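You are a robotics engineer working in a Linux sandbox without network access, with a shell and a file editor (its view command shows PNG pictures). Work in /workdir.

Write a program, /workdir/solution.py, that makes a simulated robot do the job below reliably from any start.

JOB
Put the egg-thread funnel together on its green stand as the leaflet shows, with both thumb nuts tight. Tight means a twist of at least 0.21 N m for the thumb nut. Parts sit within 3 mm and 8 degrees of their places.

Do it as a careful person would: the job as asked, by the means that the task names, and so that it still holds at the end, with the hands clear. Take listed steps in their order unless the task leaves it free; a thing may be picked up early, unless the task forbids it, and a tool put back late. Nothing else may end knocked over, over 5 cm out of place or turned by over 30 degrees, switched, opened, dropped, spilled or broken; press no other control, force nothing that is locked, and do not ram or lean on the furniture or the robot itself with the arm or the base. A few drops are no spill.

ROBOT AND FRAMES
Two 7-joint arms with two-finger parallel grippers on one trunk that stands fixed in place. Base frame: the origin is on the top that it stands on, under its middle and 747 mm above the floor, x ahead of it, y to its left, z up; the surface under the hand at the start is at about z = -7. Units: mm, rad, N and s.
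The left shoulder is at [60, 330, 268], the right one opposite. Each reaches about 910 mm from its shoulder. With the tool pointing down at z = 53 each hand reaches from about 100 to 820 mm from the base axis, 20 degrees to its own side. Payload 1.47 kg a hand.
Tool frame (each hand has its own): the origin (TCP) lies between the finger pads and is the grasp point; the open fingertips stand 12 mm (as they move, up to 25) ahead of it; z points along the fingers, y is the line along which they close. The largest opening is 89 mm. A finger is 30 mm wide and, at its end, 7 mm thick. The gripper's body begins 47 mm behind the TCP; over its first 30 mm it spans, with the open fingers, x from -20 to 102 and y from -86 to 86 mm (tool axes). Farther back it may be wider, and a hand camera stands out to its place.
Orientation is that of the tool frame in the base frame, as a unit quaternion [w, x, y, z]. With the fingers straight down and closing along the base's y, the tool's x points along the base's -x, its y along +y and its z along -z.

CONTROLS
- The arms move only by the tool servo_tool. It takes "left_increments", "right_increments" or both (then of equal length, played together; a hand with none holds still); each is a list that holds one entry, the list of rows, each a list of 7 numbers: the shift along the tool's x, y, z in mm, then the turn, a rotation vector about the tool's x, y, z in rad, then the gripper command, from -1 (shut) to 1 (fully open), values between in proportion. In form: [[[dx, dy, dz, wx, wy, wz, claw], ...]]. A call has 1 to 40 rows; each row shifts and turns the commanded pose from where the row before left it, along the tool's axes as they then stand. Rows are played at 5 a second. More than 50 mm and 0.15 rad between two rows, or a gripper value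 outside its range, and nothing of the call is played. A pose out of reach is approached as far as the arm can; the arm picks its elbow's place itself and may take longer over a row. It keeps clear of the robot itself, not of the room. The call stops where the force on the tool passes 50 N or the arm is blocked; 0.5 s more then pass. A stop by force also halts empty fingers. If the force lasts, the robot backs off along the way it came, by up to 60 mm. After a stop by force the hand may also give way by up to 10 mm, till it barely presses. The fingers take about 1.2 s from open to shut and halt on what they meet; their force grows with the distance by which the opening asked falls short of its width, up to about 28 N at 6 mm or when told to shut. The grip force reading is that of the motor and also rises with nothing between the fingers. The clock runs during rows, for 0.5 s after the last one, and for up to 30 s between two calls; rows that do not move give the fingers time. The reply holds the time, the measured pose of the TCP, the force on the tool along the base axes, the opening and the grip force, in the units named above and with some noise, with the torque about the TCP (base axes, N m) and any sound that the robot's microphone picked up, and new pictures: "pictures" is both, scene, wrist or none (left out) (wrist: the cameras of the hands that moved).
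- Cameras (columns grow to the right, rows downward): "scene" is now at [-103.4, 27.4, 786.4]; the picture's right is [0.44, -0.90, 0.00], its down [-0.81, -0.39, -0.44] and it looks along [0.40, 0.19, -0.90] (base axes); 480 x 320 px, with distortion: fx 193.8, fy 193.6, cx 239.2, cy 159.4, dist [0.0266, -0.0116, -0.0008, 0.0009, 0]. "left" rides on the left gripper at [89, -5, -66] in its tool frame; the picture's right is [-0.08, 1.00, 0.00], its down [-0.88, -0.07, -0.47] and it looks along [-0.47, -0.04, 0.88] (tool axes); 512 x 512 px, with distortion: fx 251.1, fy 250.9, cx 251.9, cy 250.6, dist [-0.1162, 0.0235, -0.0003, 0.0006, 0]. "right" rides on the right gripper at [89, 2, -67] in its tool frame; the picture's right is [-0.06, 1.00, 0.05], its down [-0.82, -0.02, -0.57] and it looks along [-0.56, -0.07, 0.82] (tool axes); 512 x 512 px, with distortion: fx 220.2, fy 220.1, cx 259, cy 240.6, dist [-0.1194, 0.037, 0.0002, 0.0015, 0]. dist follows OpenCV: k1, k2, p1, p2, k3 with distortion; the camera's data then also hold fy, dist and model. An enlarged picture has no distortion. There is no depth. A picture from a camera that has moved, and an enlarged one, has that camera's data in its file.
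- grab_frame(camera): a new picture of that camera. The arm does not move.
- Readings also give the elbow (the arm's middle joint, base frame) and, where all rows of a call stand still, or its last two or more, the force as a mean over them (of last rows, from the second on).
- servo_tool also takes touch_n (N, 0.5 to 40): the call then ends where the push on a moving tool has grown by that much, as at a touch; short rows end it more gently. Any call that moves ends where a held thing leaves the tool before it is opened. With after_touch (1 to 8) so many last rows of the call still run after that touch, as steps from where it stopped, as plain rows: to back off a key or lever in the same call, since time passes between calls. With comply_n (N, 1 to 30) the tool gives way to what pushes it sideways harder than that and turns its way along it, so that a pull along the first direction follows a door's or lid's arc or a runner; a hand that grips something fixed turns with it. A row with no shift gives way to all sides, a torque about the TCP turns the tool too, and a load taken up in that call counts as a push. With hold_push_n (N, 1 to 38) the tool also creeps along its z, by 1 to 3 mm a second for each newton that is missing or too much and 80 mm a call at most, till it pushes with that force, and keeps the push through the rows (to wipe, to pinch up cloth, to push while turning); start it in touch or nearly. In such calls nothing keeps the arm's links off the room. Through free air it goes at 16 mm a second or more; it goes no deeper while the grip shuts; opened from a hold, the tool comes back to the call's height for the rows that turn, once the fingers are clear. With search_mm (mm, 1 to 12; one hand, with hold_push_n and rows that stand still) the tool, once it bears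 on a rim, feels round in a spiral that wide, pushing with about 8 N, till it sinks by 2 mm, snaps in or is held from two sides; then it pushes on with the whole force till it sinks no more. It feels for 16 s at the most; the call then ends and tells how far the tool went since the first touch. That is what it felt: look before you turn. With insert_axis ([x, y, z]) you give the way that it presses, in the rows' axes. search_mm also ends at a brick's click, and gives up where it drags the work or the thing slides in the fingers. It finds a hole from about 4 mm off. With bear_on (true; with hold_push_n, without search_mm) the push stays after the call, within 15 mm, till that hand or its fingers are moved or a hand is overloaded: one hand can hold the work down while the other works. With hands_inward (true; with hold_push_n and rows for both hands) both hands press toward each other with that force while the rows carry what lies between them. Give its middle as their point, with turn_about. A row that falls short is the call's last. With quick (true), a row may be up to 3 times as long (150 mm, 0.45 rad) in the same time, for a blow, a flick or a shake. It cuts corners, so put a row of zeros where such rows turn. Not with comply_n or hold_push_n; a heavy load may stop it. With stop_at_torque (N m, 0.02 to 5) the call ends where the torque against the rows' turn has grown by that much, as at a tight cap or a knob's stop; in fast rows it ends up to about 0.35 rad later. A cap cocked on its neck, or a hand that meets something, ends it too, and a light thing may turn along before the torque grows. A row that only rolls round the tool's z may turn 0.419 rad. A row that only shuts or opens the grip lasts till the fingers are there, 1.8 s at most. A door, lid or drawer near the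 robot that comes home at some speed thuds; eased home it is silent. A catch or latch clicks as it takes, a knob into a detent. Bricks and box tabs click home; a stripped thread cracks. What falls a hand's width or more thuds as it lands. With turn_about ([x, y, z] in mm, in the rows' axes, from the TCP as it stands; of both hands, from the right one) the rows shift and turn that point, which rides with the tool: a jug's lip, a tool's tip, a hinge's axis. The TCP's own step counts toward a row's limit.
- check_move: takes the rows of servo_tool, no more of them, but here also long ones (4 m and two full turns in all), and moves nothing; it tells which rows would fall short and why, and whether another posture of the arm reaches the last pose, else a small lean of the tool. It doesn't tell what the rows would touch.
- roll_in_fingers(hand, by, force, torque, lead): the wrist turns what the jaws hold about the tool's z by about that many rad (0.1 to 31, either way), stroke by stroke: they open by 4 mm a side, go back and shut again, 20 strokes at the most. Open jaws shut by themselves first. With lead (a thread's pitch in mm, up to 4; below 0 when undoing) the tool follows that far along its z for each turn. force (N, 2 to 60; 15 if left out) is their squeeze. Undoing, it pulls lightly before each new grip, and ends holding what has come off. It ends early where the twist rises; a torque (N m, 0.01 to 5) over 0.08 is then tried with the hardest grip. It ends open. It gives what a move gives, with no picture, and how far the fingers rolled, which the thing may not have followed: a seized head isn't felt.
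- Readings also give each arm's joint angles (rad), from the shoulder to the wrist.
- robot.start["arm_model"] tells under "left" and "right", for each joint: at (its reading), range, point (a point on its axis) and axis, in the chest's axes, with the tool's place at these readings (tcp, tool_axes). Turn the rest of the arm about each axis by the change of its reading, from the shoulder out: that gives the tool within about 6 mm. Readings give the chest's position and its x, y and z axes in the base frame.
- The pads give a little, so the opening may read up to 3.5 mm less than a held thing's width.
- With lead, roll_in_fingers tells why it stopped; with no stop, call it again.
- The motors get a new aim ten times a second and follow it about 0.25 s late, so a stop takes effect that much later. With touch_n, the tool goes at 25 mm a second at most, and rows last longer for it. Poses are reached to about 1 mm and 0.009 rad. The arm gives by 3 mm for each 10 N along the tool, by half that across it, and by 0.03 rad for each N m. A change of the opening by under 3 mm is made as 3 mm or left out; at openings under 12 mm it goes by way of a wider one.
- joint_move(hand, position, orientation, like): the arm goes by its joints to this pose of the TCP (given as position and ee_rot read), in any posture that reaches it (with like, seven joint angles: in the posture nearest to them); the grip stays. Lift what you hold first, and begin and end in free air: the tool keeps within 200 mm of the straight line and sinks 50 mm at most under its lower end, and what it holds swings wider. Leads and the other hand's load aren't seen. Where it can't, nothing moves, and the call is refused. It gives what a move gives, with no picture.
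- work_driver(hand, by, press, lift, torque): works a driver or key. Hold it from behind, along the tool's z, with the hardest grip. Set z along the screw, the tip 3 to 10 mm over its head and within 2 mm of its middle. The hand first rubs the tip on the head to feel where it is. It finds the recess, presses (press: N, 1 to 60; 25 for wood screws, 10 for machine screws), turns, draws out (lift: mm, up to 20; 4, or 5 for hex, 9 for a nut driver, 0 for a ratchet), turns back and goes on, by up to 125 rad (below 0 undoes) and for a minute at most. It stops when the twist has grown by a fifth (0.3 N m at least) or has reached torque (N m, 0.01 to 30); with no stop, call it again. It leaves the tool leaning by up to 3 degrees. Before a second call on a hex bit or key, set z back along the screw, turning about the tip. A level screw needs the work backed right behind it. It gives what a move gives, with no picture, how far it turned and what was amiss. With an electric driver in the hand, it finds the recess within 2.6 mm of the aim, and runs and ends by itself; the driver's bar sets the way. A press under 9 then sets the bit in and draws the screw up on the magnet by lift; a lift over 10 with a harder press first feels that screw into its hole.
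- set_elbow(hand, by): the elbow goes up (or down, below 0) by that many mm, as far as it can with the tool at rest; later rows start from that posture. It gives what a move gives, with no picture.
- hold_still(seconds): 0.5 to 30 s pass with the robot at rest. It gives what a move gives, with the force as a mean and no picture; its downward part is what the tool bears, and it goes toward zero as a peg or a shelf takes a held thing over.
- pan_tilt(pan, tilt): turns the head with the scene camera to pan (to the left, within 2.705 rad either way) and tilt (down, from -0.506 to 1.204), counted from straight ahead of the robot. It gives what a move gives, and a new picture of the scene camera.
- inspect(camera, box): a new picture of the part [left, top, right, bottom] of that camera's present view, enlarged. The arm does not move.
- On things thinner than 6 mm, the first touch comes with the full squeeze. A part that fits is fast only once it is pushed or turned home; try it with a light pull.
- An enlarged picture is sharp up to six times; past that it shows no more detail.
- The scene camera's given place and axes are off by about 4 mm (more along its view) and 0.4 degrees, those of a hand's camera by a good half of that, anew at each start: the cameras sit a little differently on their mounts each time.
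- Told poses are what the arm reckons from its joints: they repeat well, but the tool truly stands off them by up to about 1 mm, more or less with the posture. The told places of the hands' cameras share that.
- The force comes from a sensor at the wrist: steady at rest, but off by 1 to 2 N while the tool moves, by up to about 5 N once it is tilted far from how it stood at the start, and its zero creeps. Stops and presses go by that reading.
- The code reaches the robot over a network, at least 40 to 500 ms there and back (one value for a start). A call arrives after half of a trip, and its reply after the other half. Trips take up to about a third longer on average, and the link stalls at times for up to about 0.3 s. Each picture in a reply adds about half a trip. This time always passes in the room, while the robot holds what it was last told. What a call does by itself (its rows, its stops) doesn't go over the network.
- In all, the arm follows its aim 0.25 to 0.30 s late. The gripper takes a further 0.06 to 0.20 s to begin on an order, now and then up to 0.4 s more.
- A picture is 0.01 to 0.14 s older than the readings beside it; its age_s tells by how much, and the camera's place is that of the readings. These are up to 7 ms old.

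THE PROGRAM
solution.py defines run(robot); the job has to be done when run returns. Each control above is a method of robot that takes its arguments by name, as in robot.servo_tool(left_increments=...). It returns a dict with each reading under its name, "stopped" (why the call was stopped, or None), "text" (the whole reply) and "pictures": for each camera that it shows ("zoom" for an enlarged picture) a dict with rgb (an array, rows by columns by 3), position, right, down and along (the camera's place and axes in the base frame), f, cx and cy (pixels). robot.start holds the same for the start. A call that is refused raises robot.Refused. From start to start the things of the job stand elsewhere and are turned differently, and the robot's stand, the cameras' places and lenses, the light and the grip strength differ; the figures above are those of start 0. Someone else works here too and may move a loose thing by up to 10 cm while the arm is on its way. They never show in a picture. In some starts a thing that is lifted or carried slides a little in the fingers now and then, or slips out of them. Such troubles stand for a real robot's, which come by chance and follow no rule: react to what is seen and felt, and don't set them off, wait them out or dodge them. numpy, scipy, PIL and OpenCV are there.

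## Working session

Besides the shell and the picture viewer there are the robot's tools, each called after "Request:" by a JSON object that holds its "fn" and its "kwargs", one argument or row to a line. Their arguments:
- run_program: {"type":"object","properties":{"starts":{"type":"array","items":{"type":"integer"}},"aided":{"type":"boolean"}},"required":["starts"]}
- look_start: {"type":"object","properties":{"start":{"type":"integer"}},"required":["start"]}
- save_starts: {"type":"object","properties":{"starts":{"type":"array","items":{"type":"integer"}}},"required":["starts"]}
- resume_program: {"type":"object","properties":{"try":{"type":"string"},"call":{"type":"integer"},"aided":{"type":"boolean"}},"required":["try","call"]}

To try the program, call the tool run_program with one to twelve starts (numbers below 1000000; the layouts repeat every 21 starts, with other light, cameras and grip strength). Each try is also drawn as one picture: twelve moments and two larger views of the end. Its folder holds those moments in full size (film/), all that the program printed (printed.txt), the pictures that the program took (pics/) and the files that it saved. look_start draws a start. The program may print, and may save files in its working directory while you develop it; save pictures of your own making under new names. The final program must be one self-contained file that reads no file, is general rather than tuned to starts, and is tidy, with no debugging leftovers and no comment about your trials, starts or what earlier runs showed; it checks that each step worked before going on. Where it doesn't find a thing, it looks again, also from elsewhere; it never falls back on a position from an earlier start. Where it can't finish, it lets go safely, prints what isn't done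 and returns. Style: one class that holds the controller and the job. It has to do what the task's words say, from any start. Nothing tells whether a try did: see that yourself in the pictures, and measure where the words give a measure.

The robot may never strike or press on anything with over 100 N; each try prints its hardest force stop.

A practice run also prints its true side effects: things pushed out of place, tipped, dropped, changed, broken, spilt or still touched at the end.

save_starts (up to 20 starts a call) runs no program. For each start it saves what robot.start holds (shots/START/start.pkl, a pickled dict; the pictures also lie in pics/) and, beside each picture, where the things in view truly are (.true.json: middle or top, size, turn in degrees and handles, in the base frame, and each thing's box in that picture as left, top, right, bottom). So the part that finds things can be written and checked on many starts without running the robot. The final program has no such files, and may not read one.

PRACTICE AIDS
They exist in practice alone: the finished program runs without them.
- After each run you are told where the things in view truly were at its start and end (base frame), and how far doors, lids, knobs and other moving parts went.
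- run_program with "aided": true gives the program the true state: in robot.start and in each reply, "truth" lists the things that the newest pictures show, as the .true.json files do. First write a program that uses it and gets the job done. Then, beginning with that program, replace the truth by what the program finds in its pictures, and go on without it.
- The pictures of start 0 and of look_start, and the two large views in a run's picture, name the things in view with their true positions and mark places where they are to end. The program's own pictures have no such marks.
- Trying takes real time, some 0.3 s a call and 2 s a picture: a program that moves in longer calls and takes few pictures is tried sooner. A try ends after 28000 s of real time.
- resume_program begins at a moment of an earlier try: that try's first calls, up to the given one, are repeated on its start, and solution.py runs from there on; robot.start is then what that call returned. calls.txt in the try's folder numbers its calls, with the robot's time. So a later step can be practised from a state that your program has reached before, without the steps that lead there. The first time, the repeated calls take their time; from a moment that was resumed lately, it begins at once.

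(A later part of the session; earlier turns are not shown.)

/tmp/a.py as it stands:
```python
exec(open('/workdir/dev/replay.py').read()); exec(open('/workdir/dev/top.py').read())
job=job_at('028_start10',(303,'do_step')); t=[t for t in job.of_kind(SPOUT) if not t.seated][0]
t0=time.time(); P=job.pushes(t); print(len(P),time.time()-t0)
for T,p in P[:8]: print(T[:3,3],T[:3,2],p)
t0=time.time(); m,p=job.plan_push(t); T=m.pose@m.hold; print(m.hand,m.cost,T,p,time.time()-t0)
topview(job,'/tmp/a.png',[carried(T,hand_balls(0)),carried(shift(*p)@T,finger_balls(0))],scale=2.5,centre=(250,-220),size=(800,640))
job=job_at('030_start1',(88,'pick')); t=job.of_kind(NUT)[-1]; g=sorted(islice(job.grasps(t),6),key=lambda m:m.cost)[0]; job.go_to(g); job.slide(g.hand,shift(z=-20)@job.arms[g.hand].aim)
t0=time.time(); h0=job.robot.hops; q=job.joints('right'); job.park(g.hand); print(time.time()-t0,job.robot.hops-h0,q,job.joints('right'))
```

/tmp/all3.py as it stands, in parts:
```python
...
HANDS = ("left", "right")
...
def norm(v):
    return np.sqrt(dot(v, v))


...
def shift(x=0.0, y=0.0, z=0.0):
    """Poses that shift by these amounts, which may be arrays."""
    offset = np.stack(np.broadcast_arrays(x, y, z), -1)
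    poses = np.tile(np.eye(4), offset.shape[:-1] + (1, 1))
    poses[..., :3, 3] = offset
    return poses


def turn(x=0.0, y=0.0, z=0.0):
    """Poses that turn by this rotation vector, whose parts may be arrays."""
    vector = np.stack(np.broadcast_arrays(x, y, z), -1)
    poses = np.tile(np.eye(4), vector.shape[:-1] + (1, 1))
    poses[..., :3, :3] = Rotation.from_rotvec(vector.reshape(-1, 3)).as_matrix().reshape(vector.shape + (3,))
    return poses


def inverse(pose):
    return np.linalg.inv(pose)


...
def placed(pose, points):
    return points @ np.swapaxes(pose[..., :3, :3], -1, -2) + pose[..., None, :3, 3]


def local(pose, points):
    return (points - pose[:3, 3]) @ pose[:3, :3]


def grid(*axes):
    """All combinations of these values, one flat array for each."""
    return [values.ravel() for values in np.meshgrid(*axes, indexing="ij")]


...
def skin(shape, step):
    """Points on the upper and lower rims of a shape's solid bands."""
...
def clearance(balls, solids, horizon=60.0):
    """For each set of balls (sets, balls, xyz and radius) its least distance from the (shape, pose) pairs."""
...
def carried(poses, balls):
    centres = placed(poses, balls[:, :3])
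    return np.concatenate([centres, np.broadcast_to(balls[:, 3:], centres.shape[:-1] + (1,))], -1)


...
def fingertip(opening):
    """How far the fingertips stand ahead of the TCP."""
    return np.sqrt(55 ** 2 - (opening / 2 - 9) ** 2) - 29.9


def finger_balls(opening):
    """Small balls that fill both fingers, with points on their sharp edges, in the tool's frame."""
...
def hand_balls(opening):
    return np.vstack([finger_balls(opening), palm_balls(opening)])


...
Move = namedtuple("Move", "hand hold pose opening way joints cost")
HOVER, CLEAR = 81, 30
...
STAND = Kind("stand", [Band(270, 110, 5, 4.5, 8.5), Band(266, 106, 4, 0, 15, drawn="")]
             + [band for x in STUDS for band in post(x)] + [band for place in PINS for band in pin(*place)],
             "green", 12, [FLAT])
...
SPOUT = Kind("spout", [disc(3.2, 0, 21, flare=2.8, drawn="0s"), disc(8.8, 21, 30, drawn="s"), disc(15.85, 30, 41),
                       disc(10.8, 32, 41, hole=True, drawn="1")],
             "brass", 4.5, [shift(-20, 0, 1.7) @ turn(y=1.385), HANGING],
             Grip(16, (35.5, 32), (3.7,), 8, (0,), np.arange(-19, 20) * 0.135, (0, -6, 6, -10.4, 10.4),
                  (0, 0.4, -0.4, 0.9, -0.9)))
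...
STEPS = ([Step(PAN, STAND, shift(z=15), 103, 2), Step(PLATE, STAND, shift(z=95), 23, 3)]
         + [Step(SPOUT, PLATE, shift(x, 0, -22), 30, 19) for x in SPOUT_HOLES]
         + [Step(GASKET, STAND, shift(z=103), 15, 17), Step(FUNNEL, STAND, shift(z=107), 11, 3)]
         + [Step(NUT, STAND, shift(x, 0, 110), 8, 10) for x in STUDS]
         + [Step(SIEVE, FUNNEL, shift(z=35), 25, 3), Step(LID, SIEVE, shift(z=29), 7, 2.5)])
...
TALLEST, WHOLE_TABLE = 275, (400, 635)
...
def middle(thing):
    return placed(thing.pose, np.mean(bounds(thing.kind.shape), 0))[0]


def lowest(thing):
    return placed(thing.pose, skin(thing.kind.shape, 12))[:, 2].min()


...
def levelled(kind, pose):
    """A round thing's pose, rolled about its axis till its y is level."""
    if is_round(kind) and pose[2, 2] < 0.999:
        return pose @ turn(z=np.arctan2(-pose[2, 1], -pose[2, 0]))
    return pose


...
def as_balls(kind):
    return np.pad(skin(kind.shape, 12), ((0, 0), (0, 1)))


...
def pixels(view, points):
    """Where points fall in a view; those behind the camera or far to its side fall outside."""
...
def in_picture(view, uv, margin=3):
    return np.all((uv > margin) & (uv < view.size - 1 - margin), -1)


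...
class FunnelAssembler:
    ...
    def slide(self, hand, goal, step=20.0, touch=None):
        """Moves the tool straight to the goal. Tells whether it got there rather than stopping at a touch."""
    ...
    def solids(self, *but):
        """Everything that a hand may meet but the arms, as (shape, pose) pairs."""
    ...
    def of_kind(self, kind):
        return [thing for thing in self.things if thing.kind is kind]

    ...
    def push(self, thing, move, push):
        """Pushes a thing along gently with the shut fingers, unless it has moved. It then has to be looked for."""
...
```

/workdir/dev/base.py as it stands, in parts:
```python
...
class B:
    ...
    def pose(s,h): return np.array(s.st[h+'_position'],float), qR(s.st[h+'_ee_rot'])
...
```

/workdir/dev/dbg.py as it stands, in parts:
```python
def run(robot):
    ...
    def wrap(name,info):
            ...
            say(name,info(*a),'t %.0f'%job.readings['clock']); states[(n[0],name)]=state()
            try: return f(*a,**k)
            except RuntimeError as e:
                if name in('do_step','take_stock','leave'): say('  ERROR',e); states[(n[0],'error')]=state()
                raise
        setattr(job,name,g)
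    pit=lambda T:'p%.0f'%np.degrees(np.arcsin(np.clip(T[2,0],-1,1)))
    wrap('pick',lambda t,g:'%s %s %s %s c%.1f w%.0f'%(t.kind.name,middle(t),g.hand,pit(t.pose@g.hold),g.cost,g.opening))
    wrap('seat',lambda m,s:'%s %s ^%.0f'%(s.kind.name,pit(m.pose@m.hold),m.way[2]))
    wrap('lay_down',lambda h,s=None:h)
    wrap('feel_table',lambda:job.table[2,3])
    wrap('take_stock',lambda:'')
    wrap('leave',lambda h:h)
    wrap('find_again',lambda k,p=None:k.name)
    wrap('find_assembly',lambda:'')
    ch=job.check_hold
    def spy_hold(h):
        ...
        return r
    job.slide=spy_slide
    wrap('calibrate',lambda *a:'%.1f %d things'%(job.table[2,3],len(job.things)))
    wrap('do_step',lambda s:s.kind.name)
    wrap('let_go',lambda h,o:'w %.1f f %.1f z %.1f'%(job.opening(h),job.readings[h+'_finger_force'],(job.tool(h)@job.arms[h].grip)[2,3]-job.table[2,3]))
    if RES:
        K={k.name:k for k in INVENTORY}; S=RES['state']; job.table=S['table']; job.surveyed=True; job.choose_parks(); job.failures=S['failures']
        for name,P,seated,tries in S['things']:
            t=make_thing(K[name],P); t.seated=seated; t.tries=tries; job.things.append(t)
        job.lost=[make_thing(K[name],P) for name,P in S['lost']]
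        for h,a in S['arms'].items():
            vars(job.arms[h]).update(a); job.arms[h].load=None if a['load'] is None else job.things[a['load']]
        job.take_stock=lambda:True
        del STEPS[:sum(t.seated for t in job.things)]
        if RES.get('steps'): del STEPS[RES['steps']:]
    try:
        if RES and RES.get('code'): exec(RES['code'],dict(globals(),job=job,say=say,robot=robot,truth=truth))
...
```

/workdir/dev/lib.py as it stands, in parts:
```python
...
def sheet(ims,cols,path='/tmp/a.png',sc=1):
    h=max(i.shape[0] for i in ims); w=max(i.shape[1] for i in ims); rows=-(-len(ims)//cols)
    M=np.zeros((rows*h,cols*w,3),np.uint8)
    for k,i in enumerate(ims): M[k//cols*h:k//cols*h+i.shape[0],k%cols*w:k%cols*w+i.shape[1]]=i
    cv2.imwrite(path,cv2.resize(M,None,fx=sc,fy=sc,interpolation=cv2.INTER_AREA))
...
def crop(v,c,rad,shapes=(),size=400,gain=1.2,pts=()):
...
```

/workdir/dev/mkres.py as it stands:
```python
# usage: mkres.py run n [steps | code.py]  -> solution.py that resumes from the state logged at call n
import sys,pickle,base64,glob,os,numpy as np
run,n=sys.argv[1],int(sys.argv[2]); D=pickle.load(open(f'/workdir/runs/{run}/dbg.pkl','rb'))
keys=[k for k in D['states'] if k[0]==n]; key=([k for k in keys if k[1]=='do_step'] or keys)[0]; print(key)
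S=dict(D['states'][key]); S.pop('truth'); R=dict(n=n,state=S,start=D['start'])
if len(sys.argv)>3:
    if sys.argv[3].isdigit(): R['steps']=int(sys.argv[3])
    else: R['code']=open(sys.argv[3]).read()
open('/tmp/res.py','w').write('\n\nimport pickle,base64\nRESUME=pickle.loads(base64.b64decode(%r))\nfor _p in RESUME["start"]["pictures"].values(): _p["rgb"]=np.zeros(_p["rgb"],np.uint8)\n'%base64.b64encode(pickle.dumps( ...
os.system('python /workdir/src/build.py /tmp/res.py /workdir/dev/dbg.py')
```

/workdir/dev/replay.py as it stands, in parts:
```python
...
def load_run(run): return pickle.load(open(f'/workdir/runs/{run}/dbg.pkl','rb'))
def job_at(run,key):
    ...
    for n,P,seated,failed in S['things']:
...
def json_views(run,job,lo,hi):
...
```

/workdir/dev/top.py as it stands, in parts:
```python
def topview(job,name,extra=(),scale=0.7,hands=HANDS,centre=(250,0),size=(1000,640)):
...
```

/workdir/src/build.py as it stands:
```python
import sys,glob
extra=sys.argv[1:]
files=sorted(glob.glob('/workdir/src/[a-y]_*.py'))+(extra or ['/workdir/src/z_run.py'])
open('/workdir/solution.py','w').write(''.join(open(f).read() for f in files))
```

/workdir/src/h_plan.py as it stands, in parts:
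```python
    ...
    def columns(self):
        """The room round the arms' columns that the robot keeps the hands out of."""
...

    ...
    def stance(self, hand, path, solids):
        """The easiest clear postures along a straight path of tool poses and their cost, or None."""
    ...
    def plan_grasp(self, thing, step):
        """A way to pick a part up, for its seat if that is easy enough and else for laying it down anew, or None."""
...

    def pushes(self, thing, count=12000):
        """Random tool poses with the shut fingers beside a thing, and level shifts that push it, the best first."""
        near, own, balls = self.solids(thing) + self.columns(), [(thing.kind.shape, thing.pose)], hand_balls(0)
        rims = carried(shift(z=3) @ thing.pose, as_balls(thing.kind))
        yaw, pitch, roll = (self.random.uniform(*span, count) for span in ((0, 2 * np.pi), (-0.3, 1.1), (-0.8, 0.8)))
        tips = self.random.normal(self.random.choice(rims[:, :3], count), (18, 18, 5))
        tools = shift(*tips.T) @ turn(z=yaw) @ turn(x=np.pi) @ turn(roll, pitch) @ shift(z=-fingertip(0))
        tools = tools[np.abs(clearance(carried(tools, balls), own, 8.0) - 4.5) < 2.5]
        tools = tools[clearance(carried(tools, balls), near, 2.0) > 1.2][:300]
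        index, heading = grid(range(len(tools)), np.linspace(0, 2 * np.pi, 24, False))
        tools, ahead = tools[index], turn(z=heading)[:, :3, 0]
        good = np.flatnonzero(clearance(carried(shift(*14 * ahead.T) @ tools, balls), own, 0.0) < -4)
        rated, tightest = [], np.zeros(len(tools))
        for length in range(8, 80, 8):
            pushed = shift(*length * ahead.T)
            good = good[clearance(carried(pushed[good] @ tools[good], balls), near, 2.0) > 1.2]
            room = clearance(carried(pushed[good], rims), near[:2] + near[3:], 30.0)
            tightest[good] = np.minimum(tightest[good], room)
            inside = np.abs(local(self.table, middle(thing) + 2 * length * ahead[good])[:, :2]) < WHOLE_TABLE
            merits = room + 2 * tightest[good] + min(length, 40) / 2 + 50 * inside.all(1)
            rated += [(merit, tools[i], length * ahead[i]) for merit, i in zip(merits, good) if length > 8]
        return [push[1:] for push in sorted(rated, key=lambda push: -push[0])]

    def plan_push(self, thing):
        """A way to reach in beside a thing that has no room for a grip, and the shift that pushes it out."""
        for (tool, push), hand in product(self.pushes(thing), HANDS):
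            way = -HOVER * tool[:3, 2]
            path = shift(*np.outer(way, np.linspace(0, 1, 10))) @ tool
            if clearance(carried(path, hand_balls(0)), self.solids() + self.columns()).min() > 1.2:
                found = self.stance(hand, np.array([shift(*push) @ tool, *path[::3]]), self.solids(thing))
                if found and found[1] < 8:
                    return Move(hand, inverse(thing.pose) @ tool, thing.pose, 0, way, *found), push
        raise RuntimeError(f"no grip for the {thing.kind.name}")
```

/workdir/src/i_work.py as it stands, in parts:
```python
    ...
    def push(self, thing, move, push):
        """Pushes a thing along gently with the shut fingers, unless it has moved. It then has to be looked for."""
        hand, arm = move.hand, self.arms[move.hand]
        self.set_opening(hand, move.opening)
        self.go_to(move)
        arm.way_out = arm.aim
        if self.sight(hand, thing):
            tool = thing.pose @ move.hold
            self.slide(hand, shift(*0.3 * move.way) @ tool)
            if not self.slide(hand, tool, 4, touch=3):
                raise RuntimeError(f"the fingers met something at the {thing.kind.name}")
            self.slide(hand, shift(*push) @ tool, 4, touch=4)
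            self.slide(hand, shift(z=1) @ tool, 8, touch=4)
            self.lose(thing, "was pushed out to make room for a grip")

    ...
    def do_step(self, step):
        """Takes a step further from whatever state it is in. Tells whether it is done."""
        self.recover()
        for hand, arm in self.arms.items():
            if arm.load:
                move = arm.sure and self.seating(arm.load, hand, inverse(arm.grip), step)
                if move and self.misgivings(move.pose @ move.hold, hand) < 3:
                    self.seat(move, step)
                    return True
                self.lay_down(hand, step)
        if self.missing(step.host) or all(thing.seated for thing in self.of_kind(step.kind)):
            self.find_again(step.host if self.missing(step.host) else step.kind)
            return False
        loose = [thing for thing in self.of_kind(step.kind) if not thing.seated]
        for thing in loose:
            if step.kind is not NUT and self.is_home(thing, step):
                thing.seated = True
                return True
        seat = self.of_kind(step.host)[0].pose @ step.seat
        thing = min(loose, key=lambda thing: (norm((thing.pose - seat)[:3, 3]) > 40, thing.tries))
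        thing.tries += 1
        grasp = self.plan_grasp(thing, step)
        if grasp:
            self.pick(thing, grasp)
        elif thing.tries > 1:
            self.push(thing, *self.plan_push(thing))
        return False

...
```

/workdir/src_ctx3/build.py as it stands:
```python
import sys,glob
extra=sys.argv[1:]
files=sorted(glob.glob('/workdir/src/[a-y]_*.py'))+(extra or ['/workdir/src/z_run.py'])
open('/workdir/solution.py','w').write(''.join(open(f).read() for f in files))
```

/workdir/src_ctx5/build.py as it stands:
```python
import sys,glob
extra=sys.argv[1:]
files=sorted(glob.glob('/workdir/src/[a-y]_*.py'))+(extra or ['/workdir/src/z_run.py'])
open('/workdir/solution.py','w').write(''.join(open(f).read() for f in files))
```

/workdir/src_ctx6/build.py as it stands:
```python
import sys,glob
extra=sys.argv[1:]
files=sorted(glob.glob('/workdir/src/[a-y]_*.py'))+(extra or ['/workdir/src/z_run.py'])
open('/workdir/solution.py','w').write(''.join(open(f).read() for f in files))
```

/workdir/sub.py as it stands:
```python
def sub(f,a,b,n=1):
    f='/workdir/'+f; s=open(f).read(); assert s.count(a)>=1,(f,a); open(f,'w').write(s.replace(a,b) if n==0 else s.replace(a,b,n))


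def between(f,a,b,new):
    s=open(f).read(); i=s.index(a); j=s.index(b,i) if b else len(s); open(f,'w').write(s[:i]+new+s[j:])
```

View /tmp/a.png

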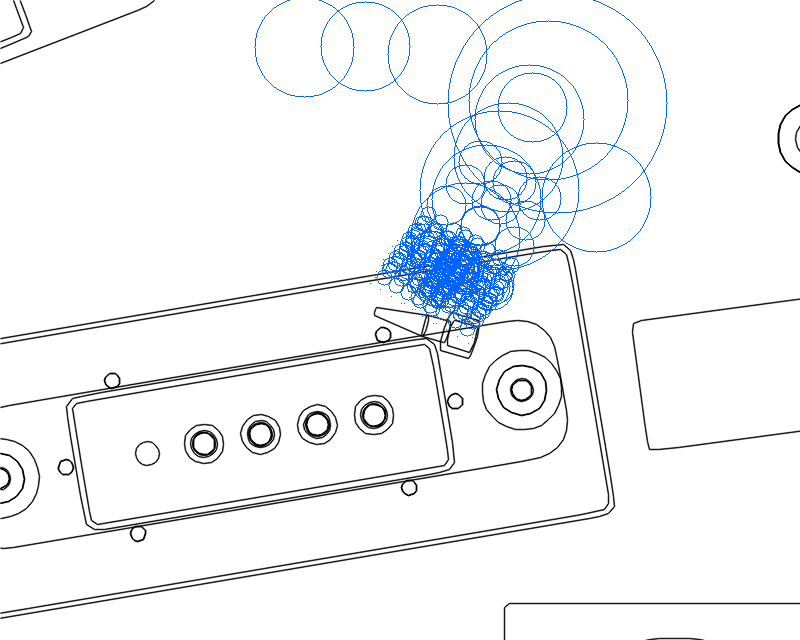

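```bash
cd /workdir && python - <<'E'
from sub import sub, between
between('src/h_plan.py','        yaw, pitch, roll = (self.random','        tools = tools[np.abs','''        yaw, pitch, roll = (self.random.uniform(*span, count) for span in ((0, 2 * np.pi), (-0.3, 1.3), (-0.4, 0.4)))
        tools = turn(z=yaw) @ turn(x=np.pi) @ turn(x=roll) @ turn(y=pitch)
        corners = placed(tools, np.array(grid((-15, 15), (-7, 7), fingertip(0))).T)
        spots = self.random.normal(self.random.choice(rims[:, :3], count), 10)
        spots[:, 2] = lowest(thing) + 2 + self.random.exponential(3, count)
        tools = shift(*(spots - corners[np.arange(count), corners[..., 2].argmin(1)]).T) @ tools
''')
sub('src/h_plan.py','count=12000','count=20000')
E
export OMP_NUM_THREADS=1 OPENBLAS_NUM_THREADS=1; sed -i '/030_start1/,$d' /tmp/a.py; python /tmp/a.py
```

```text
77 1.699347734451294
[ 252.88 -257.74   35.76] [-0.91  0.21 -0.36] [50.91 50.91  0.  ]
[ 252.88 -257.74   35.76] [-0.91  0.21 -0.36] [45.25 45.25  0.  ]
[ 252.88 -257.74   35.76] [-0.91  0.21 -0.36] [39.6 39.6  0. ]
[ 252.88 -257.74   35.76] [-0.91  0.21 -0.36] [33.94 33.94  0.  ]
[ 252.88 -257.74   35.76] [-0.91  0.21 -0.36] [28.28 28.28  0.  ]
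[ 252.88 -257.74   35.76] [-0.91  0.21 -0.36] [22.63 22.63  0.  ]
[ 252.88 -257.74   35.76] [-0.91  0.21 -0.36] [16.97 16.97  0.  ]
[ 252.88 -257.74   35.76] [-0.91  0.21 -0.36] [11.31 11.31  0.  ]
right 2.784493706807276 [[  -0.07    0.91   -0.4   257.99]
 [   0.37    0.39    0.84 -273.11]
 [   0.93   -0.09   -0.36   31.06]
 [   0.      0.      0.      1.  ]] [18.63 69.55  0.  ] 1.544079065322876
```

View /tmp/a.png

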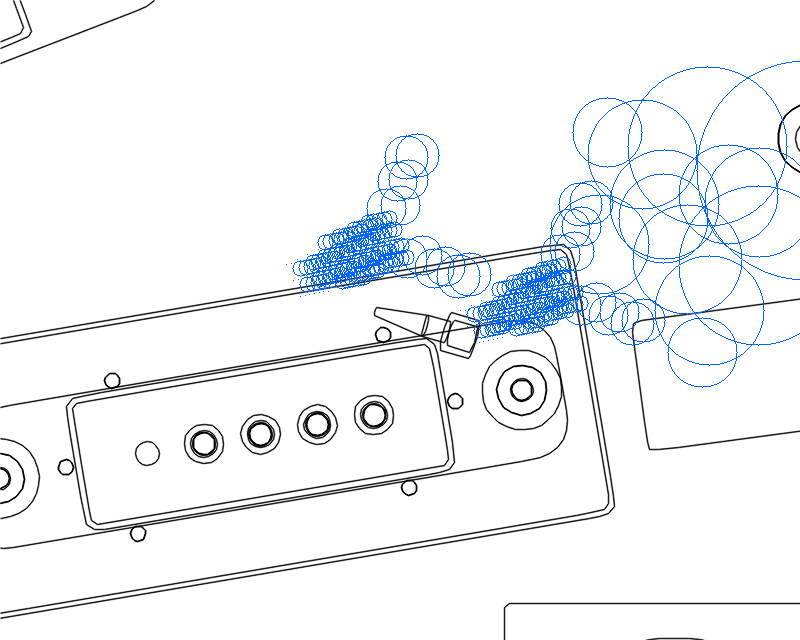

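```bash
cd /workdir && python - <<'E'
from sub import sub, between
between('src/h_plan.py','    def pushes(','        index, heading','''    def beside(self, thing, count=10000):
        """Those of so many random tool poses that have room with the shut fingers low beside a thing."""
        yaw, pitch, roll = (self.random.uniform(*span, count) for span in ((0, 2 * np.pi), (-0.3, 1.3), (-0.4, 0.4)))
        tools = turn(z=yaw) @ turn(x=np.pi + roll) @ turn(y=pitch)
        corners = placed(tools, np.array(grid((-15, 15), (-7, 7), fingertip(0))).T)
        spots = self.random.normal(self.random.choice(placed(thing.pose, skin(thing.kind.shape, 12)), count), 10)
        spots[:, 2] = lowest(thing) + 2 + self.random.exponential(3, count)
        tools = shift(*(spots - corners[np.arange(count), corners[..., 2].argmin(1)]).T) @ tools
        gaps = clearance(carried(tools, finger_balls(0)), [(thing.kind.shape, thing.pose)], 8.0)
        tools = tools[(gaps > 2) & (gaps < 7)]
        return tools[clearance(carried(tools, hand_balls(0)), self.solids(thing) + self.columns(), 2.0) > 1.2]

    def pushes(self, thing):
        """Tool poses beside a thing with level shifts that push it, first those that lead it to the most room."""
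        near, own, balls = self.solids(thing) + self.columns(), [(thing.kind.shape, thing.pose)], hand_balls(0)
        rims = carried(shift(z=3) @ thing.pose, as_balls(thing.kind))
        tools = np.concatenate([self.beside(thing)[:50] for _ in range(8)])
''')
E
export OMP_NUM_THREADS=1 OPENBLAS_NUM_THREADS=1; python /tmp/a.py; grep -n " 51[23]\." runs/028_start10/calls.txt; grep -c REFUSED runs/028_start10/log.txt; python dev/mkres.py 028_start10 303
```

```text
160 5.9581298828125
[ 273.52 -237.66   31.51] [-0.88  0.39 -0.27] [ -8.   -13.86   0.  ]
[ 275.13 -227.05   34.55] [-0.85 -0.45 -0.29] [-11.31 -11.31   0.  ]
[ 274.68 -239.36   31.52] [-0.93  0.1  -0.37] [-11.31 -11.31   0.  ]
[ 267.77 -250.45   33.87] [-0.32  0.88 -0.36] [-11.31 -11.31   0.  ]
[ 276.26 -237.65   32.09] [-0.78  0.49 -0.39] [-11.31 -11.31   0.  ]
[ 273.79 -236.8    34.51] [-0.85  0.26 -0.45] [-11.31 -11.31   0.  ]
[ 267.21 -244.61   39.42] [-0.64  0.64 -0.42] [-11.31 -11.31   0.  ]
[ 274.5  -240.65   33.2 ] [-0.64  0.71 -0.29] [-11.31 -11.31   0.  ]
right 1.111475756300601 [[  -0.09    0.59   -0.8   259.29]
 [   0.42    0.75    0.51 -268.34]
 [   0.9    -0.3    -0.31   31.13]
 [   0.      0.      0.      1.  ]] [ 6.21 23.18  0.  ] 4.84859561920166
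298:298 512.8 s servo_tool
299:299 513.0 s grab_frame
300:300 513.4 s inspect
3
(303, 'do_step')
```

```bash
cd /workdir && python - <<'E'
from sub import sub, between
between('src/h_plan.py','    def beside(','    def plan_push','''    def prods(self, thing, count=15000):
        """Those of so many random tool poses in which the shut fingers would cut into a thing but nothing else."""
        yaw, pitch, roll = (self.random.uniform(*span, count) for span in ((0, 2 * np.pi), (-0.3, 1.3), (-0.4, 0.4)))
        tools = turn(z=yaw) @ turn(x=np.pi + roll) @ turn(y=pitch)
        corners = placed(tools, np.array(grid((-15, 15), (-7, 7), fingertip(0))).T)
        spots = self.random.normal(self.random.choice(placed(thing.pose, skin(thing.kind.shape, 12)), count), 5)
        spots[:, 2] = lowest(thing) + 2 + self.random.exponential(3, count)
        tools = shift(*(spots - corners[np.arange(count), corners[..., 2].argmin(1)]).T) @ tools
        gaps = clearance(carried(tools, finger_balls(0)), [(thing.kind.shape, thing.pose)], 0.0)
        tools = tools[np.argsort(gaps)[:np.sum(gaps < -4)]]
        return tools[clearance(carried(tools, hand_balls(0)), self.solids(thing) + self.columns(), 2.0) > 1.2]

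    def pushes(self, thing):
        """Tool poses beside a thing with level shifts that push it, first those that lead it to the most room."""
        near, own, balls = self.solids(thing) + self.columns(), [(thing.kind.shape, thing.pose)], hand_balls(0)
        rims, rated = carried(shift(z=3) @ thing.pose, as_balls(thing.kind)), []
        prods = self.random.permutation(self.prods(thing))[:200]
        for ahead in turn(z=np.linspace(0, 2 * np.pi, 24, False))[:, :3, 0]:
            tools, tightest = shift(*-14 * ahead) @ prods, 0
            tools = tools[clearance(carried(tools, balls), own, 3.0) > 2]
            for length in range(0, 80, 7):
                pushed = shift(*length * ahead)
                tools = tools[clearance(carried(pushed @ tools, balls), near, 2.0) > 1.2]
                room = clearance(carried(pushed, rims), near[:2] + near[3:], 30.0)
                tightest = min(tightest, room)
                if length > 20 and np.all(np.abs(local(self.table, middle(thing) + 2 * length * ahead)[:2]) < WHOLE_TABLE):
                    rated += [(room + 2 * tightest + min(length, 40) / 2, tool, length * ahead) for tool in tools]
        return [push[1:] for push in sorted(rated, key=lambda push: -push[0])]

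''')
E
export OMP_NUM_THREADS=1 OPENBLAS_NUM_THREADS=1; python /tmp/a.py
```

```text
106 2.539278507232666
[ 262.68 -264.7    30.78] [-0.95  0.07 -0.29] [19.93 74.38  0.  ]
[ 262.68 -264.7    30.78] [-0.95  0.07 -0.29] [18.12 67.61  0.  ]
[ 262.68 -264.7    30.78] [-0.95  0.07 -0.29] [10.87 40.57  0.  ]
[ 262.68 -264.7    30.78] [-0.95  0.07 -0.29] [12.68 47.33  0.  ]
[ 262.68 -264.7    30.78] [-0.95  0.07 -0.29] [14.49 54.09  0.  ]
[ 262.68 -264.7    30.78] [-0.95  0.07 -0.29] [16.31 60.85  0.  ]
[ 262.68 -264.7    30.78] [-0.95  0.07 -0.29] [ 9.06 33.81  0.  ]
[ 262.68 -264.7    30.78] [-0.95  0.07 -0.29] [ 7.25 27.05  0.  ]
right 1.4326581392896074 [[  -0.04    0.96   -0.28  267.  ]
 [   0.53    0.26    0.81 -245.96]
 [   0.85   -0.11   -0.52   33.37]
 [   0.      0.      0.      1.  ]] [-14.85 -14.85   0.  ] 2.4293055534362793
```

```bash
cd /workdir && python - <<'E'
from sub import sub, between
between('src/h_plan.py','    def pushes(','    def plan_push','''    def pushes(self, thing):
        """Tool poses beside a thing with level shifts that push it, first in the directions with the most room."""
        near, own, balls = self.solids(thing) + self.columns(), [(thing.kind.shape, thing.pose)], hand_balls(0)
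        rims, prods = carried(shift(z=3) @ thing.pose, as_balls(thing.kind)), self.prods(thing)
        aheads = turn(z=np.linspace(0, 2 * np.pi, 32, False))[:, :3, 0]
        aheads = aheads[np.all(np.abs(local(self.table, middle(thing) + 130 * aheads)[:, :2]) < WHOLE_TABLE, 1)]
        tracks = shift(*(aheads.T[..., None] * np.arange(0, 71, 7)))
        rooms = clearance(carried(tracks, rims), near[:2] + near[3:], 30.0)
        for track in tracks[np.argsort(-rooms[:, -1] - 2 * rooms.min(1))[:20]]:
            tools = np.concatenate([inverse(track[1]) @ prods, inverse(track[2]) @ prods])
            tools = tools[clearance(carried(tools, finger_balls(0)), own, 3.0) > 1.5]
            tools = tools[clearance(carried(tools, balls), near, 2.0) > 1.2][:30]
            for tool in tools:
                steps = np.cumprod(clearance(carried(track @ tool, balls), near, 2.0) > 1.2).sum()
                if steps > 4:
                    yield tool, track[steps - 1]

''')
between('src/h_plan.py','    def plan_push','','''    def plan_push(self, thing):
        """A way to reach in beside a thing that has no room for a grip, and the shift that pushes it out."""
        for tool, push in self.pushes(thing):
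            way = -HOVER * tool[:3, 2]
            path = shift(*np.outer(way, np.linspace(0, 1, 10))) @ tool
            if clearance(carried(path, hand_balls(0)), self.solids() + self.columns()).min() > 1.2:
                for hand in HANDS:
                    found = self.stance(hand, np.array([push @ tool, *path[::3]]), self.solids(thing))
                    if found and found[1] < 8:
                        return Move(hand, inverse(thing.pose) @ tool, thing.pose, 0, way, *found), push
        raise RuntimeError(f"no grip for the {thing.kind.name}")
''')
sub('src/i_work.py','self.slide(hand, shift(*push) @ tool, 4, touch=4)','self.slide(hand, push @ tool, 4, touch=4)')
E
cat > /tmp/a.py <<'E'
exec(open('/workdir/dev/replay.py').read()); exec(open('/workdir/dev/top.py').read())
job=job_at('028_start10',(303,'do_step')); t=[t for t in job.of_kind(SPOUT) if not t.seated][0]; job.failures=[]
S=job.of_kind(STAND)[0].pose
for k in range(4):
    t0=time.time()
    try: m,p=job.plan_push(t); T=m.pose@m.hold; print(m.hand,m.cost,T[:3,3],T[:3,2],p[:3,3],time.time()-t0)
    except RuntimeError as e: print(e,time.time()-t0)
rng=np.random.default_rng(0); n=0
while n<16:
    ledge=n%4!=3; xy=rng.uniform((-130,-55),(130,55)) if ledge else rng.uniform((-160,-85),(160,85))
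    t.pose=levelled(SPOUT,S@shift(*xy,15*ledge)@turn(z=rng.uniform(0,6.3))@SPOUT.rests[0])
    if clearance(carried(t.pose,as_balls(SPOUT)),job.solids(t))<-0.4: continue
    n+=1; t0=time.time(); g=job.plan_grasp(t,STEPS[6]); out='grasp' if g else ''
    if not g:
        try: m,p=job.plan_push(t); out='push %s'%(p[:3,3]@S[:3,:3])
        except RuntimeError as e: out='NONE'
    print(local(S,middle(t)).round(),(t.pose[:3,2]@S[:3,:3])[:2],out,'%.0f s'%(time.time()-t0),flush=True)
E
export OMP_NUM_THREADS=1 OPENBLAS_NUM_THREADS=1; /usr/bin/time -v python /tmp/a.py 2>&1 | grep -v "^\s" 
```

```text
bash: line 200: /usr/bin/time: No such file or directory
```

```bash
cd /workdir && export OMP_NUM_THREADS=1 OPENBLAS_NUM_THREADS=1; echo "import resource; print(resource.getrusage(0).ru_maxrss/1e3,'MB')" >> /tmp/a.py; python /tmp/a.py
```

```text
right 1.3715308625488514 [ 274.9  -245.17   29.92] [-0.61  0.72 -0.34] [-23.28 -15.56   0.  ] 2.5372114181518555
right 2.155765350763974 [ 275.33 -250.71   32.39] [-0.87  0.39 -0.31] [-27.46  -5.46   0.  ] 2.148942232131958
right 1.1493326491089335 [ 272.06 -246.47   33.25] [-0.45  0.81 -0.37] [-23.28 -15.56   0.  ] 2.119760036468506
right 1.3021567252361719 [ 256.22 -269.17   34.28] [-0.68  0.62 -0.4 ] [26.79 64.67  0.  ] 1.839320182800293
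[-126.   34.   20.] [ 0.85 -0.5 ] grasp 13 s
[113.  35.  20.] [0.98 0.02] grasp 2 s
[ 93. -51.  20.] [-0.11 -0.98] push [-28.53 -20.27  -0.  ] 13 s
[154.  31.   5.] [-0.57 -0.8 ] NONE 11 s
[-4. 43. 20.] [ 0.91 -0.38] push [-69.02  11.69  -0.  ] 13 s
[101. -30.  20.] [-0.7  -0.69] push [24.03 25.45  0.  ] 13 s
[-68.  41.  20.] [0.92 0.35] grasp 9 s
[-96.  75.   5.] [-0.65  0.73] grasp 2 s
[-16.  50.  20.] [-0.98 -0.01] push [-40.54  57.07  -0.  ] 13 s
[112. -43.  20.] [-0.12 -0.98] push [-24.03 -25.45  -0.  ] 12 s
[111.  51.  20.] [0.98 0.09] grasp 2 s
[117.  82.   5.] [ 0.95 -0.25] grasp 1 s
[-91.  52.  20.] [ 0.77 -0.62] grasp 14 s
[78. 47. 20.] [-0.1   0.98] grasp 2 s
[-120.   25.   20.] [-0.73 -0.65] grasp 11 s
[-139.   58.    5.] [0.9 0.4] push [-35.57  22.33  -0.  ] 11 s
676.324 MB
```

```bash
cd /workdir && python - <<'E'
from sub import sub, between
sub('src/h_plan.py','count=15000','count=4000')
sub('src/h_plan.py','''        rims, prods = carried(shift(z=3) @ thing.pose, as_balls(thing.kind)), self.prods(thing)
''','''        rims = carried(shift(z=3) @ thing.pose, as_balls(thing.kind))
        prods = np.concatenate([self.prods(thing)[:200] for _ in range(10)])
''')
sub('src/h_plan.py','''        gaps = clearance(carried(tools, finger_balls(0)), [(thing.kind.shape, thing.pose)], 0.0)
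        tools = tools[np.argsort(gaps)[:np.sum(gaps < -4)]]
''','''        tools = tools[clearance(carried(tools, finger_balls(0)), [(thing.kind.shape, thing.pose)], 0.0) < -4]
''')
sub('src/h_plan.py','''        for track in tracks[np.argsort(-rooms[:, -1] - 2 * rooms.min(1))[:20]]:
''','''        for track in tracks[np.argsort(-rooms[:, -1] - 2 * rooms.min(1))[:10 + thing.tries]]:
''')
E
export OMP_NUM_THREADS=1 OPENBLAS_NUM_THREADS=1; sed -i 's/job.failures=\[\]/job.failures=[]; t.tries=2/; s/n<16/n<0/' /tmp/a.py; python /tmp/a.py
python - <<'E'
import sys; sys.path.insert(0,'/workdir')
from sub import sub
sub('dev/dbg.py',"t.seated=seated; t.tries=tries;","t.seated=seated; t.tries=min(tries,1);")
E
python dev/mkres.py 028_start10 303
```

```text
no grip for the spout 3.23244047164917
no grip for the spout 3.2221736907958984
no grip for the spout 3.180084228515625
no grip for the spout 3.2043657302856445
267.896 MB
(303, 'do_step')
```

Request:
{"fn": "resume_program", "kwargs": {
  "try": "028_start10",
  "call": 300,
  "aided": true
}}

```text
start 10: the program ran to its end; ended at 592 s after 17 calls; force stops 0; side effects: none; picture: runs/031_start10/film.png
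truly, at the start (base frame, mm): drip pan middle [420.0, -623.0, 3.0], turned -175.0 degrees; spout plate middle [123.0, 130.0, 12.0], turned 75.0 degrees; gasket middle [206.0, 114.0, 10.0], turned 80.0 degrees; copper funnel middle [362.0, -8.0, 20.0], turned 111.0 degrees; brass spout middle [406.0, -202.0, -4.0], turned -154.0 degrees; brass spout middle [86.0, -479.0, -4.0], turned 175.0 degrees; brass spout middle [273.0, -547.0, -4.0], turned -73.0 degrees; brass spout middle [242.0, -513.0, 16.0], turned 34.0 degrees; brass spout middle [348.0, -305.0, -4.0], turned -84.0 degrees; yolk sieve middle [442.0, -442.0, 8.0], turned -99.0 degrees; funnel lid middle [68.0, -139.0, 6.0], turned 113.0 degrees; thumb nut middle [25.0, -445.0, 0.0], turned -48.0 degrees; thumb nut middle [323.0, -387.0, 0.0], turned 88.0 degrees; leaflet middle [545.0, -106.0, 123.0], turned -77.0 degrees; funnel stand middle [204.0, -164.0, 49.0], turned -80.0 degrees; plate rest middle [164.0, 124.0, -1.0], turned -99.0 degrees
truly, at the end (base frame, mm): drip pan middle [204.0, -164.0, 17.0], turned -81.0 degrees; spout plate middle [205.0, -165.0, 89.0], turned -80.0 degrees; gasket middle [206.0, 114.0, 10.0], turned 80.0 degrees; copper funnel middle [362.0, -8.0, 20.0], turned 111.0 degrees; brass spout middle [213.0, -210.0, 84.0], turned -43.0 degrees; brass spout middle [204.0, -165.0, 84.0], turned -22.0 degrees; brass spout middle [201.0, -143.0, 84.0], turned -138.0 degrees; brass spout middle [208.0, -188.0, 84.0], turned -51.0 degrees; yolk sieve middle [442.0, -442.0, 8.0], turned -99.0 degrees; funnel lid middle [68.0, -139.0, 6.0], turned 113.0 degrees; thumb nut middle [25.0, -445.0, 0.0], turned -48.0 degrees; thumb nut middle [323.0, -387.0, 0.0], turned 88.0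 degrees; leaflet middle [545.0, -106.0, 123.0], turned -77.0 degrees
Trying again: no grip for the spout.
Trying again: the spout isn't where it was.
Trying again: no grip for the spout.
Trying again: no grip for the spout.
Trying again: no grip for the spout.
Trying again: no grip for the spout.
Trying again: no grip for the spout.
Trying again: no grip for the spout.
Trying again: no grip for the spout.
Trying again: no grip for the spout.
Trying again: no grip for the spout.
Trying again: no grip for the spout.
Trying again: no grip for the spout.
Trying again: no grip for the spout.
Trying again: no grip for the spout.
Not done: spout, gasket, funnel, thumb nut, thumb nut, sieve, lid
calls 320 clock 591.9
```

```bash
cd /workdir && head -22 runs/031_start10/log.txt | cut -c1-260; cat > /tmp/a.py <<'E'
exec(open('/workdir/dev/replay.py').read()); exec(open('/workdir/dev/top.py').read())
run='031_start10'; D=load_run(run); key=[k for k in D['states'] if k[1]=='error'][-1]
job=job_at(run,key); t=[t for t in job.of_kind(SPOUT) if not t.seated][0]
im=topview(job,'/tmp/a.png',scale=2.5,centre=middle(t),size=(500,500))
vs=json_views(run,job,1,9999); c=middle(t); vs=sorted([v for v in vs if in_picture(v,pixels(v,c),20)],key=lambda v:norm(v.eye[:3,3]-c))
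sheet([im]+[crop(v,c,70,size=500) for v in vs[:2]],3)
E
python /tmp/a.py
```

```text
303 do_step spout t 498
303   ERROR no grip for the spout
303 do_step spout t 498
309   fit sight spout sup 0.10 moved [-10.9  -5.9   0. ] [  0.   -0.  -14.1] err [24.  72.5 13.4] tilt 80.2/79
309   ERROR the spout isn't where it was
309 do_step spout t 540
310 find_again spout t 542
318   adopt [('1.20', [206.0, -179.0, 90.0], False), ('1.20', [211.0, -196.0, 97.0], False), ('1.18', [210.0, -202.0, 90.0], False), ('1.15', [199.0, -154.0, 98.0], False)] ['err [ -1.1 -99.  -88.4] tilt 79.4/0']
318 do_step spout t 557
318   ERROR no grip for the spout
318 do_step spout t 557
318   ERROR no grip for the spout
318 do_step spout t 557
318   ERROR no grip for the spout
318 do_step spout t 557
318   ERROR no grip for the spout
318 do_step spout t 557
318   ERROR no grip for the spout
318 do_step spout t 557
318   ERROR no grip for the spout
318 do_step spout t 557
318   ERROR no grip for the spout
```

View /tmp/a.png

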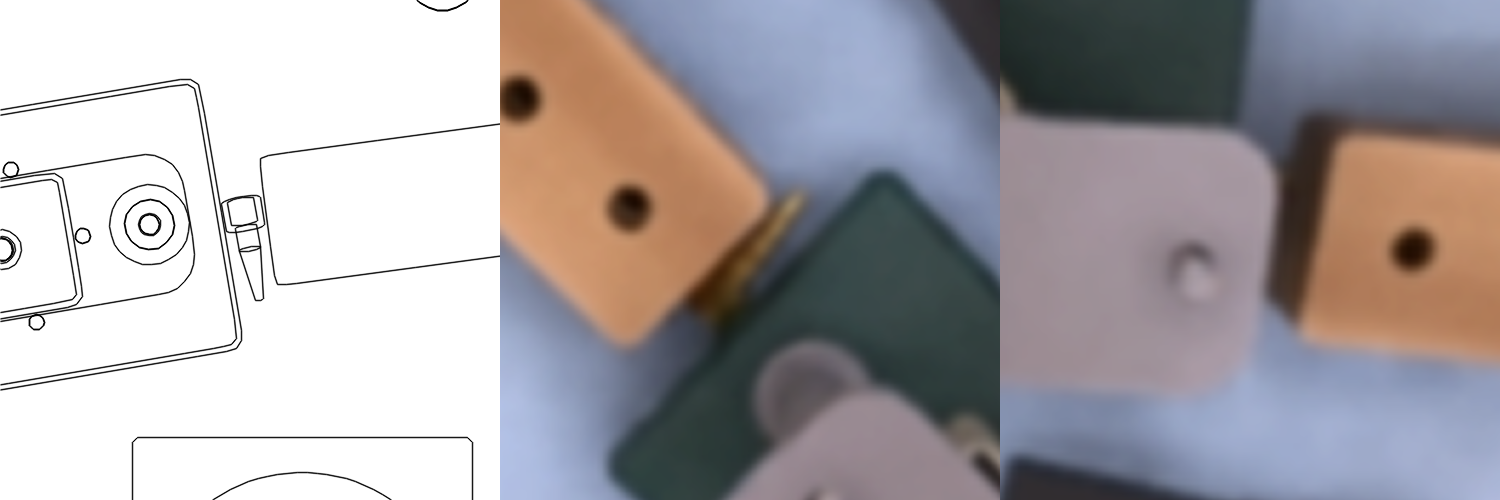

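```bash
cd /workdir && python - <<'E'
from sub import sub, between
between('src/h_plan.py','    def prods(','','''    def prods(self, thing, opening, count=4000):
        """Those of so many random tool poses in which a fingertip would cut into a thing but nothing else."""
        yaw, pitch, roll = (self.random.uniform(*span, count) for span in ((0, 2 * np.pi), (-0.3, 1.3), (-0.6, 0.6)))
        tools = turn(z=yaw) @ turn(x=np.pi + roll) @ turn(y=pitch)
        corners = placed(tools, np.array(grid((-15, 15), (-opening / 2 - 4, opening / 2 + 4), fingertip(opening))).T)
        spots = self.random.normal(self.random.choice(placed(thing.pose, skin(thing.kind.shape, 12)), count), 5)
        spots[:, 2] = lowest(thing) + 2 + self.random.exponential(3, count)
        tools = shift(*(spots - corners[np.arange(count), corners[..., 2].argmin(1)]).T) @ tools
        tools = tools[clearance(carried(tools, finger_balls(opening)), [(thing.kind.shape, thing.pose)], 0.0) < -3]
        return tools[clearance(carried(tools, hand_balls(opening)), self.solids(thing) + self.columns(), 2.0) > 1]

    def pushes(self, thing, opening):
        """Tool poses beside a thing with level shifts that push it, first in the directions with the most room."""
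        near, own, balls = self.solids(thing) + self.columns(), [(thing.kind.shape, thing.pose)], hand_balls(opening)
        rims = carried(shift(z=3) @ thing.pose, as_balls(thing.kind))
        prods = np.concatenate([self.prods(thing, opening)[:200] for _ in range(15)])
        aheads = turn(z=self.random.uniform(0, 1) + np.linspace(0, 2 * np.pi, 40, False))[:, :3, 0]
        aheads = aheads[np.all(np.abs(local(self.table, middle(thing) + 130 * aheads)[:, :2]) < WHOLE_TABLE, 1)]
        tracks = shift(*(aheads.T[..., None] * np.arange(0, 71, 7)))
        rooms = clearance(carried(tracks, rims), near[:2] + near[3:], 30.0)
        for track in tracks[np.argsort(-rooms[:, -1] - 2 * rooms.min(1))[:12 + thing.tries]]:
            tools = np.concatenate([inverse(back) @ prods for back in track[1:4]])
            tools = tools[clearance(carried(tools, finger_balls(opening)), own, 3.0) > 1.5]
            for tool in tools[clearance(carried(tools, balls), near, 2.0) > 1][:30]:
                steps = np.cumprod(clearance(carried(track @ tool, balls), near, 2.0) > 1).sum()
                if steps > 4:
                    yield tool, track[steps - 1]

    def plan_push(self, thing, opening):
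        """A way to reach in beside a thing that has no room for a grip, and the shift that pushes it out."""
        for tool, push in self.pushes(thing, opening):
            way = -HOVER * tool[:3, 2]
            path = shift(*np.outer(way, np.linspace(0, 1, 10))) @ tool
            if clearance(carried(path, hand_balls(opening)), self.solids() + self.columns()).min() > 1:
                for hand in HANDS:
                    found = self.stance(hand, np.array([push @ tool, *path[::3]]), self.solids(thing))
                    if found and found[1] < 8:
                        return Move(hand, inverse(thing.pose) @ tool, thing.pose, opening, way, *found), push
        raise RuntimeError(f"no grip for the {thing.kind.name}")
''')
sub('src/i_work.py','self.plan_push(thing))','self.plan_push(thing, 70 * (thing.tries % 2)))')
sub('src/i_work.py','gently with the shut fingers, unless','gently with the fingertips, unless')
sub('dev/dbg.py',"    wrap('seat',","    wrap('push',lambda t,m,p:'%s %s %s %s w%.0f by %s'%(t.kind.name,middle(t),m.hand,(t.pose@m.hold)[:3,2],m.opening,p[:3,3]))\n    wrap('seat',")
E
cat > /tmp/a.py <<'E'
exec(open('/workdir/dev/replay.py').read()); exec(open('/workdir/dev/top.py').read())
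for run,key in (('028_start10',(303,'do_step')),('031_start10',(318,'error'))):
  job=job_at(run,key); t=[t for t in job.of_kind(SPOUT) if not t.seated][0]; job.failures=[]
  for k in range(2,8):
    t0=time.time(); t.tries=k
    try: m,p=job.plan_push(t,70*(k%2)); T=m.pose@m.hold; print(m.opening,m.hand,'%.1f'%m.cost,T[:3,3],T[:3,2],p[:3,3],'%.0f'%(time.time()-t0))
    except RuntimeError as e: print(e,'%.0f'%(time.time()-t0))
import resource; print(resource.getrusage(0).ru_maxrss/1e3,'MB')
E
export OMP_NUM_THREADS=1 OPENBLAS_NUM_THREADS=1; python /tmp/a.py
```

```text
0 right 1.3 [ 249.16 -271.67   33.12] [-0.46  0.79 -0.42] [43.78 54.62  0.  ] 9
70 right 1.8 [ 214.05 -280.41   40.77] [-0.69  0.61 -0.38] [33.94  8.54  0.  ] 7
0 right 2.0 [ 252.06 -272.5    33.86] [-0.44  0.83 -0.36] [44.92 53.69  0.  ] 9
70 left 3.6 [ 234.27 -282.72   43.74] [-0.74 -0.28 -0.61] [69.87  4.22  0.  ] 7
0 right 2.7 [ 248.15 -276.73   33.67] [-0.38  0.85 -0.37] [42.42 55.68  0.  ] 9
70 left 3.4 [ 238.88 -285.3    45.88] [-0.73 -0.2  -0.65] [67.17 19.72  0.  ] 7
no grip for the spout 7
70 left 4.0 [ 260.34 -325.83   38.42] [-0.73 -0.41 -0.55] [-25.75 -11.     0.  ] 6
no grip for the spout 7
70 right 4.1 [ 202.8  -338.78   39.25] [-0.68 -0.06 -0.74] [32.57 12.8   0.  ] 6
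no grip for the spout 7
70 right 1.4 [ 217.3  -331.59   42.79] [-0.87 -0.29 -0.41] [69.42  8.97  0.  ] 6
334.928 MB
```

```bash
cd /workdir && python dev/mkres.py 028_start10 303
```

```text
(303, 'do_step')
```

Request:
{"fn": "resume_program", "kwargs": {
  "try": "028_start10",
  "call": 300,
  "aided": true
}}

```text
start 10: the program ran to its end; ended at 971 s after 160 calls; force stops 0; side effects: none; picture: runs/032_start10/film.png
truly, at the start (base frame, mm): drip pan middle [420.0, -623.0, 3.0], turned -175.0 degrees; spout plate middle [123.0, 130.0, 12.0], turned 75.0 degrees; gasket middle [206.0, 114.0, 10.0], turned 80.0 degrees; copper funnel middle [362.0, -8.0, 20.0], turned 111.0 degrees; brass spout middle [406.0, -202.0, -4.0], turned -154.0 degrees; brass spout middle [86.0, -479.0, -4.0], turned 175.0 degrees; brass spout middle [273.0, -547.0, -4.0], turned -73.0 degrees; brass spout middle [242.0, -513.0, 16.0], turned 34.0 degrees; brass spout middle [348.0, -305.0, -4.0], turned -84.0 degrees; yolk sieve middle [442.0, -442.0, 8.0], turned -99.0 degrees; funnel lid middle [68.0, -139.0, 6.0], turned 113.0 degrees; thumb nut middle [25.0, -445.0, 0.0], turned -48.0 degrees; thumb nut middle [323.0, -387.0, 0.0], turned 88.0 degrees; leaflet middle [545.0, -106.0, 123.0], turned -77.0 degrees; funnel stand middle [204.0, -164.0, 49.0], turned -80.0 degrees; plate rest middle [164.0, 124.0, -1.0], turned -99.0 degrees
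truly, at the end (base frame, mm): drip pan middle [204.0, -164.0, 17.0], turned -81.0 degrees; spout plate middle [205.0, -165.0, 89.0], turned -80.0 degrees; gasket middle [206.0, 114.0, 10.0], turned 80.0 degrees; copper funnel middle [362.0, -8.0, 20.0], turned 111.0 degrees; brass spout middle [213.0, -210.0, 84.0], turned -43.0 degrees; brass spout middle [204.0, -165.0, 84.0], turned -22.0 degrees; brass spout middle [235.0, -308.0, -4.0], turned -115.0 degrees; brass spout middle [201.0, -143.0, 84.0], turned -138.0 degrees; brass spout middle [208.0, -188.0, 84.0], turned -51.0 degrees; yolk sieve middle [442.0, -442.0, 8.0], turned -99.0 degrees; funnel lid middle [68.0, -139.0, 6.0], turned 113.0 degrees; thumb nut middle [25.0, -445.0, 0.0], turned -48.0 degrees; thumb nut middle [323.0, -387.0, 0.0], turned 88.0 degrees; leaflet middle [545.0, -106.0, 123.0], turned -77.0 degrees
Trying again: the spout isn't where it was.
Trying again: the spout isn't where it was.
Trying again: the spout isn't where it was.
Trying again: the spout isn't where it was.
Trying again: the spout isn't where it was.
Trying again: the left arm refuses its way.
Trying again: no grip for the spout.
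Trying again: the fingers met something at the spout.
Trying again: no grip for the spout.
Trying again: the spout was pushed out to make room for a grip.
Not done: spout, gasket, funnel, thumb nut, thumb nut, sieve, lid
calls 458 clock 970.7
```

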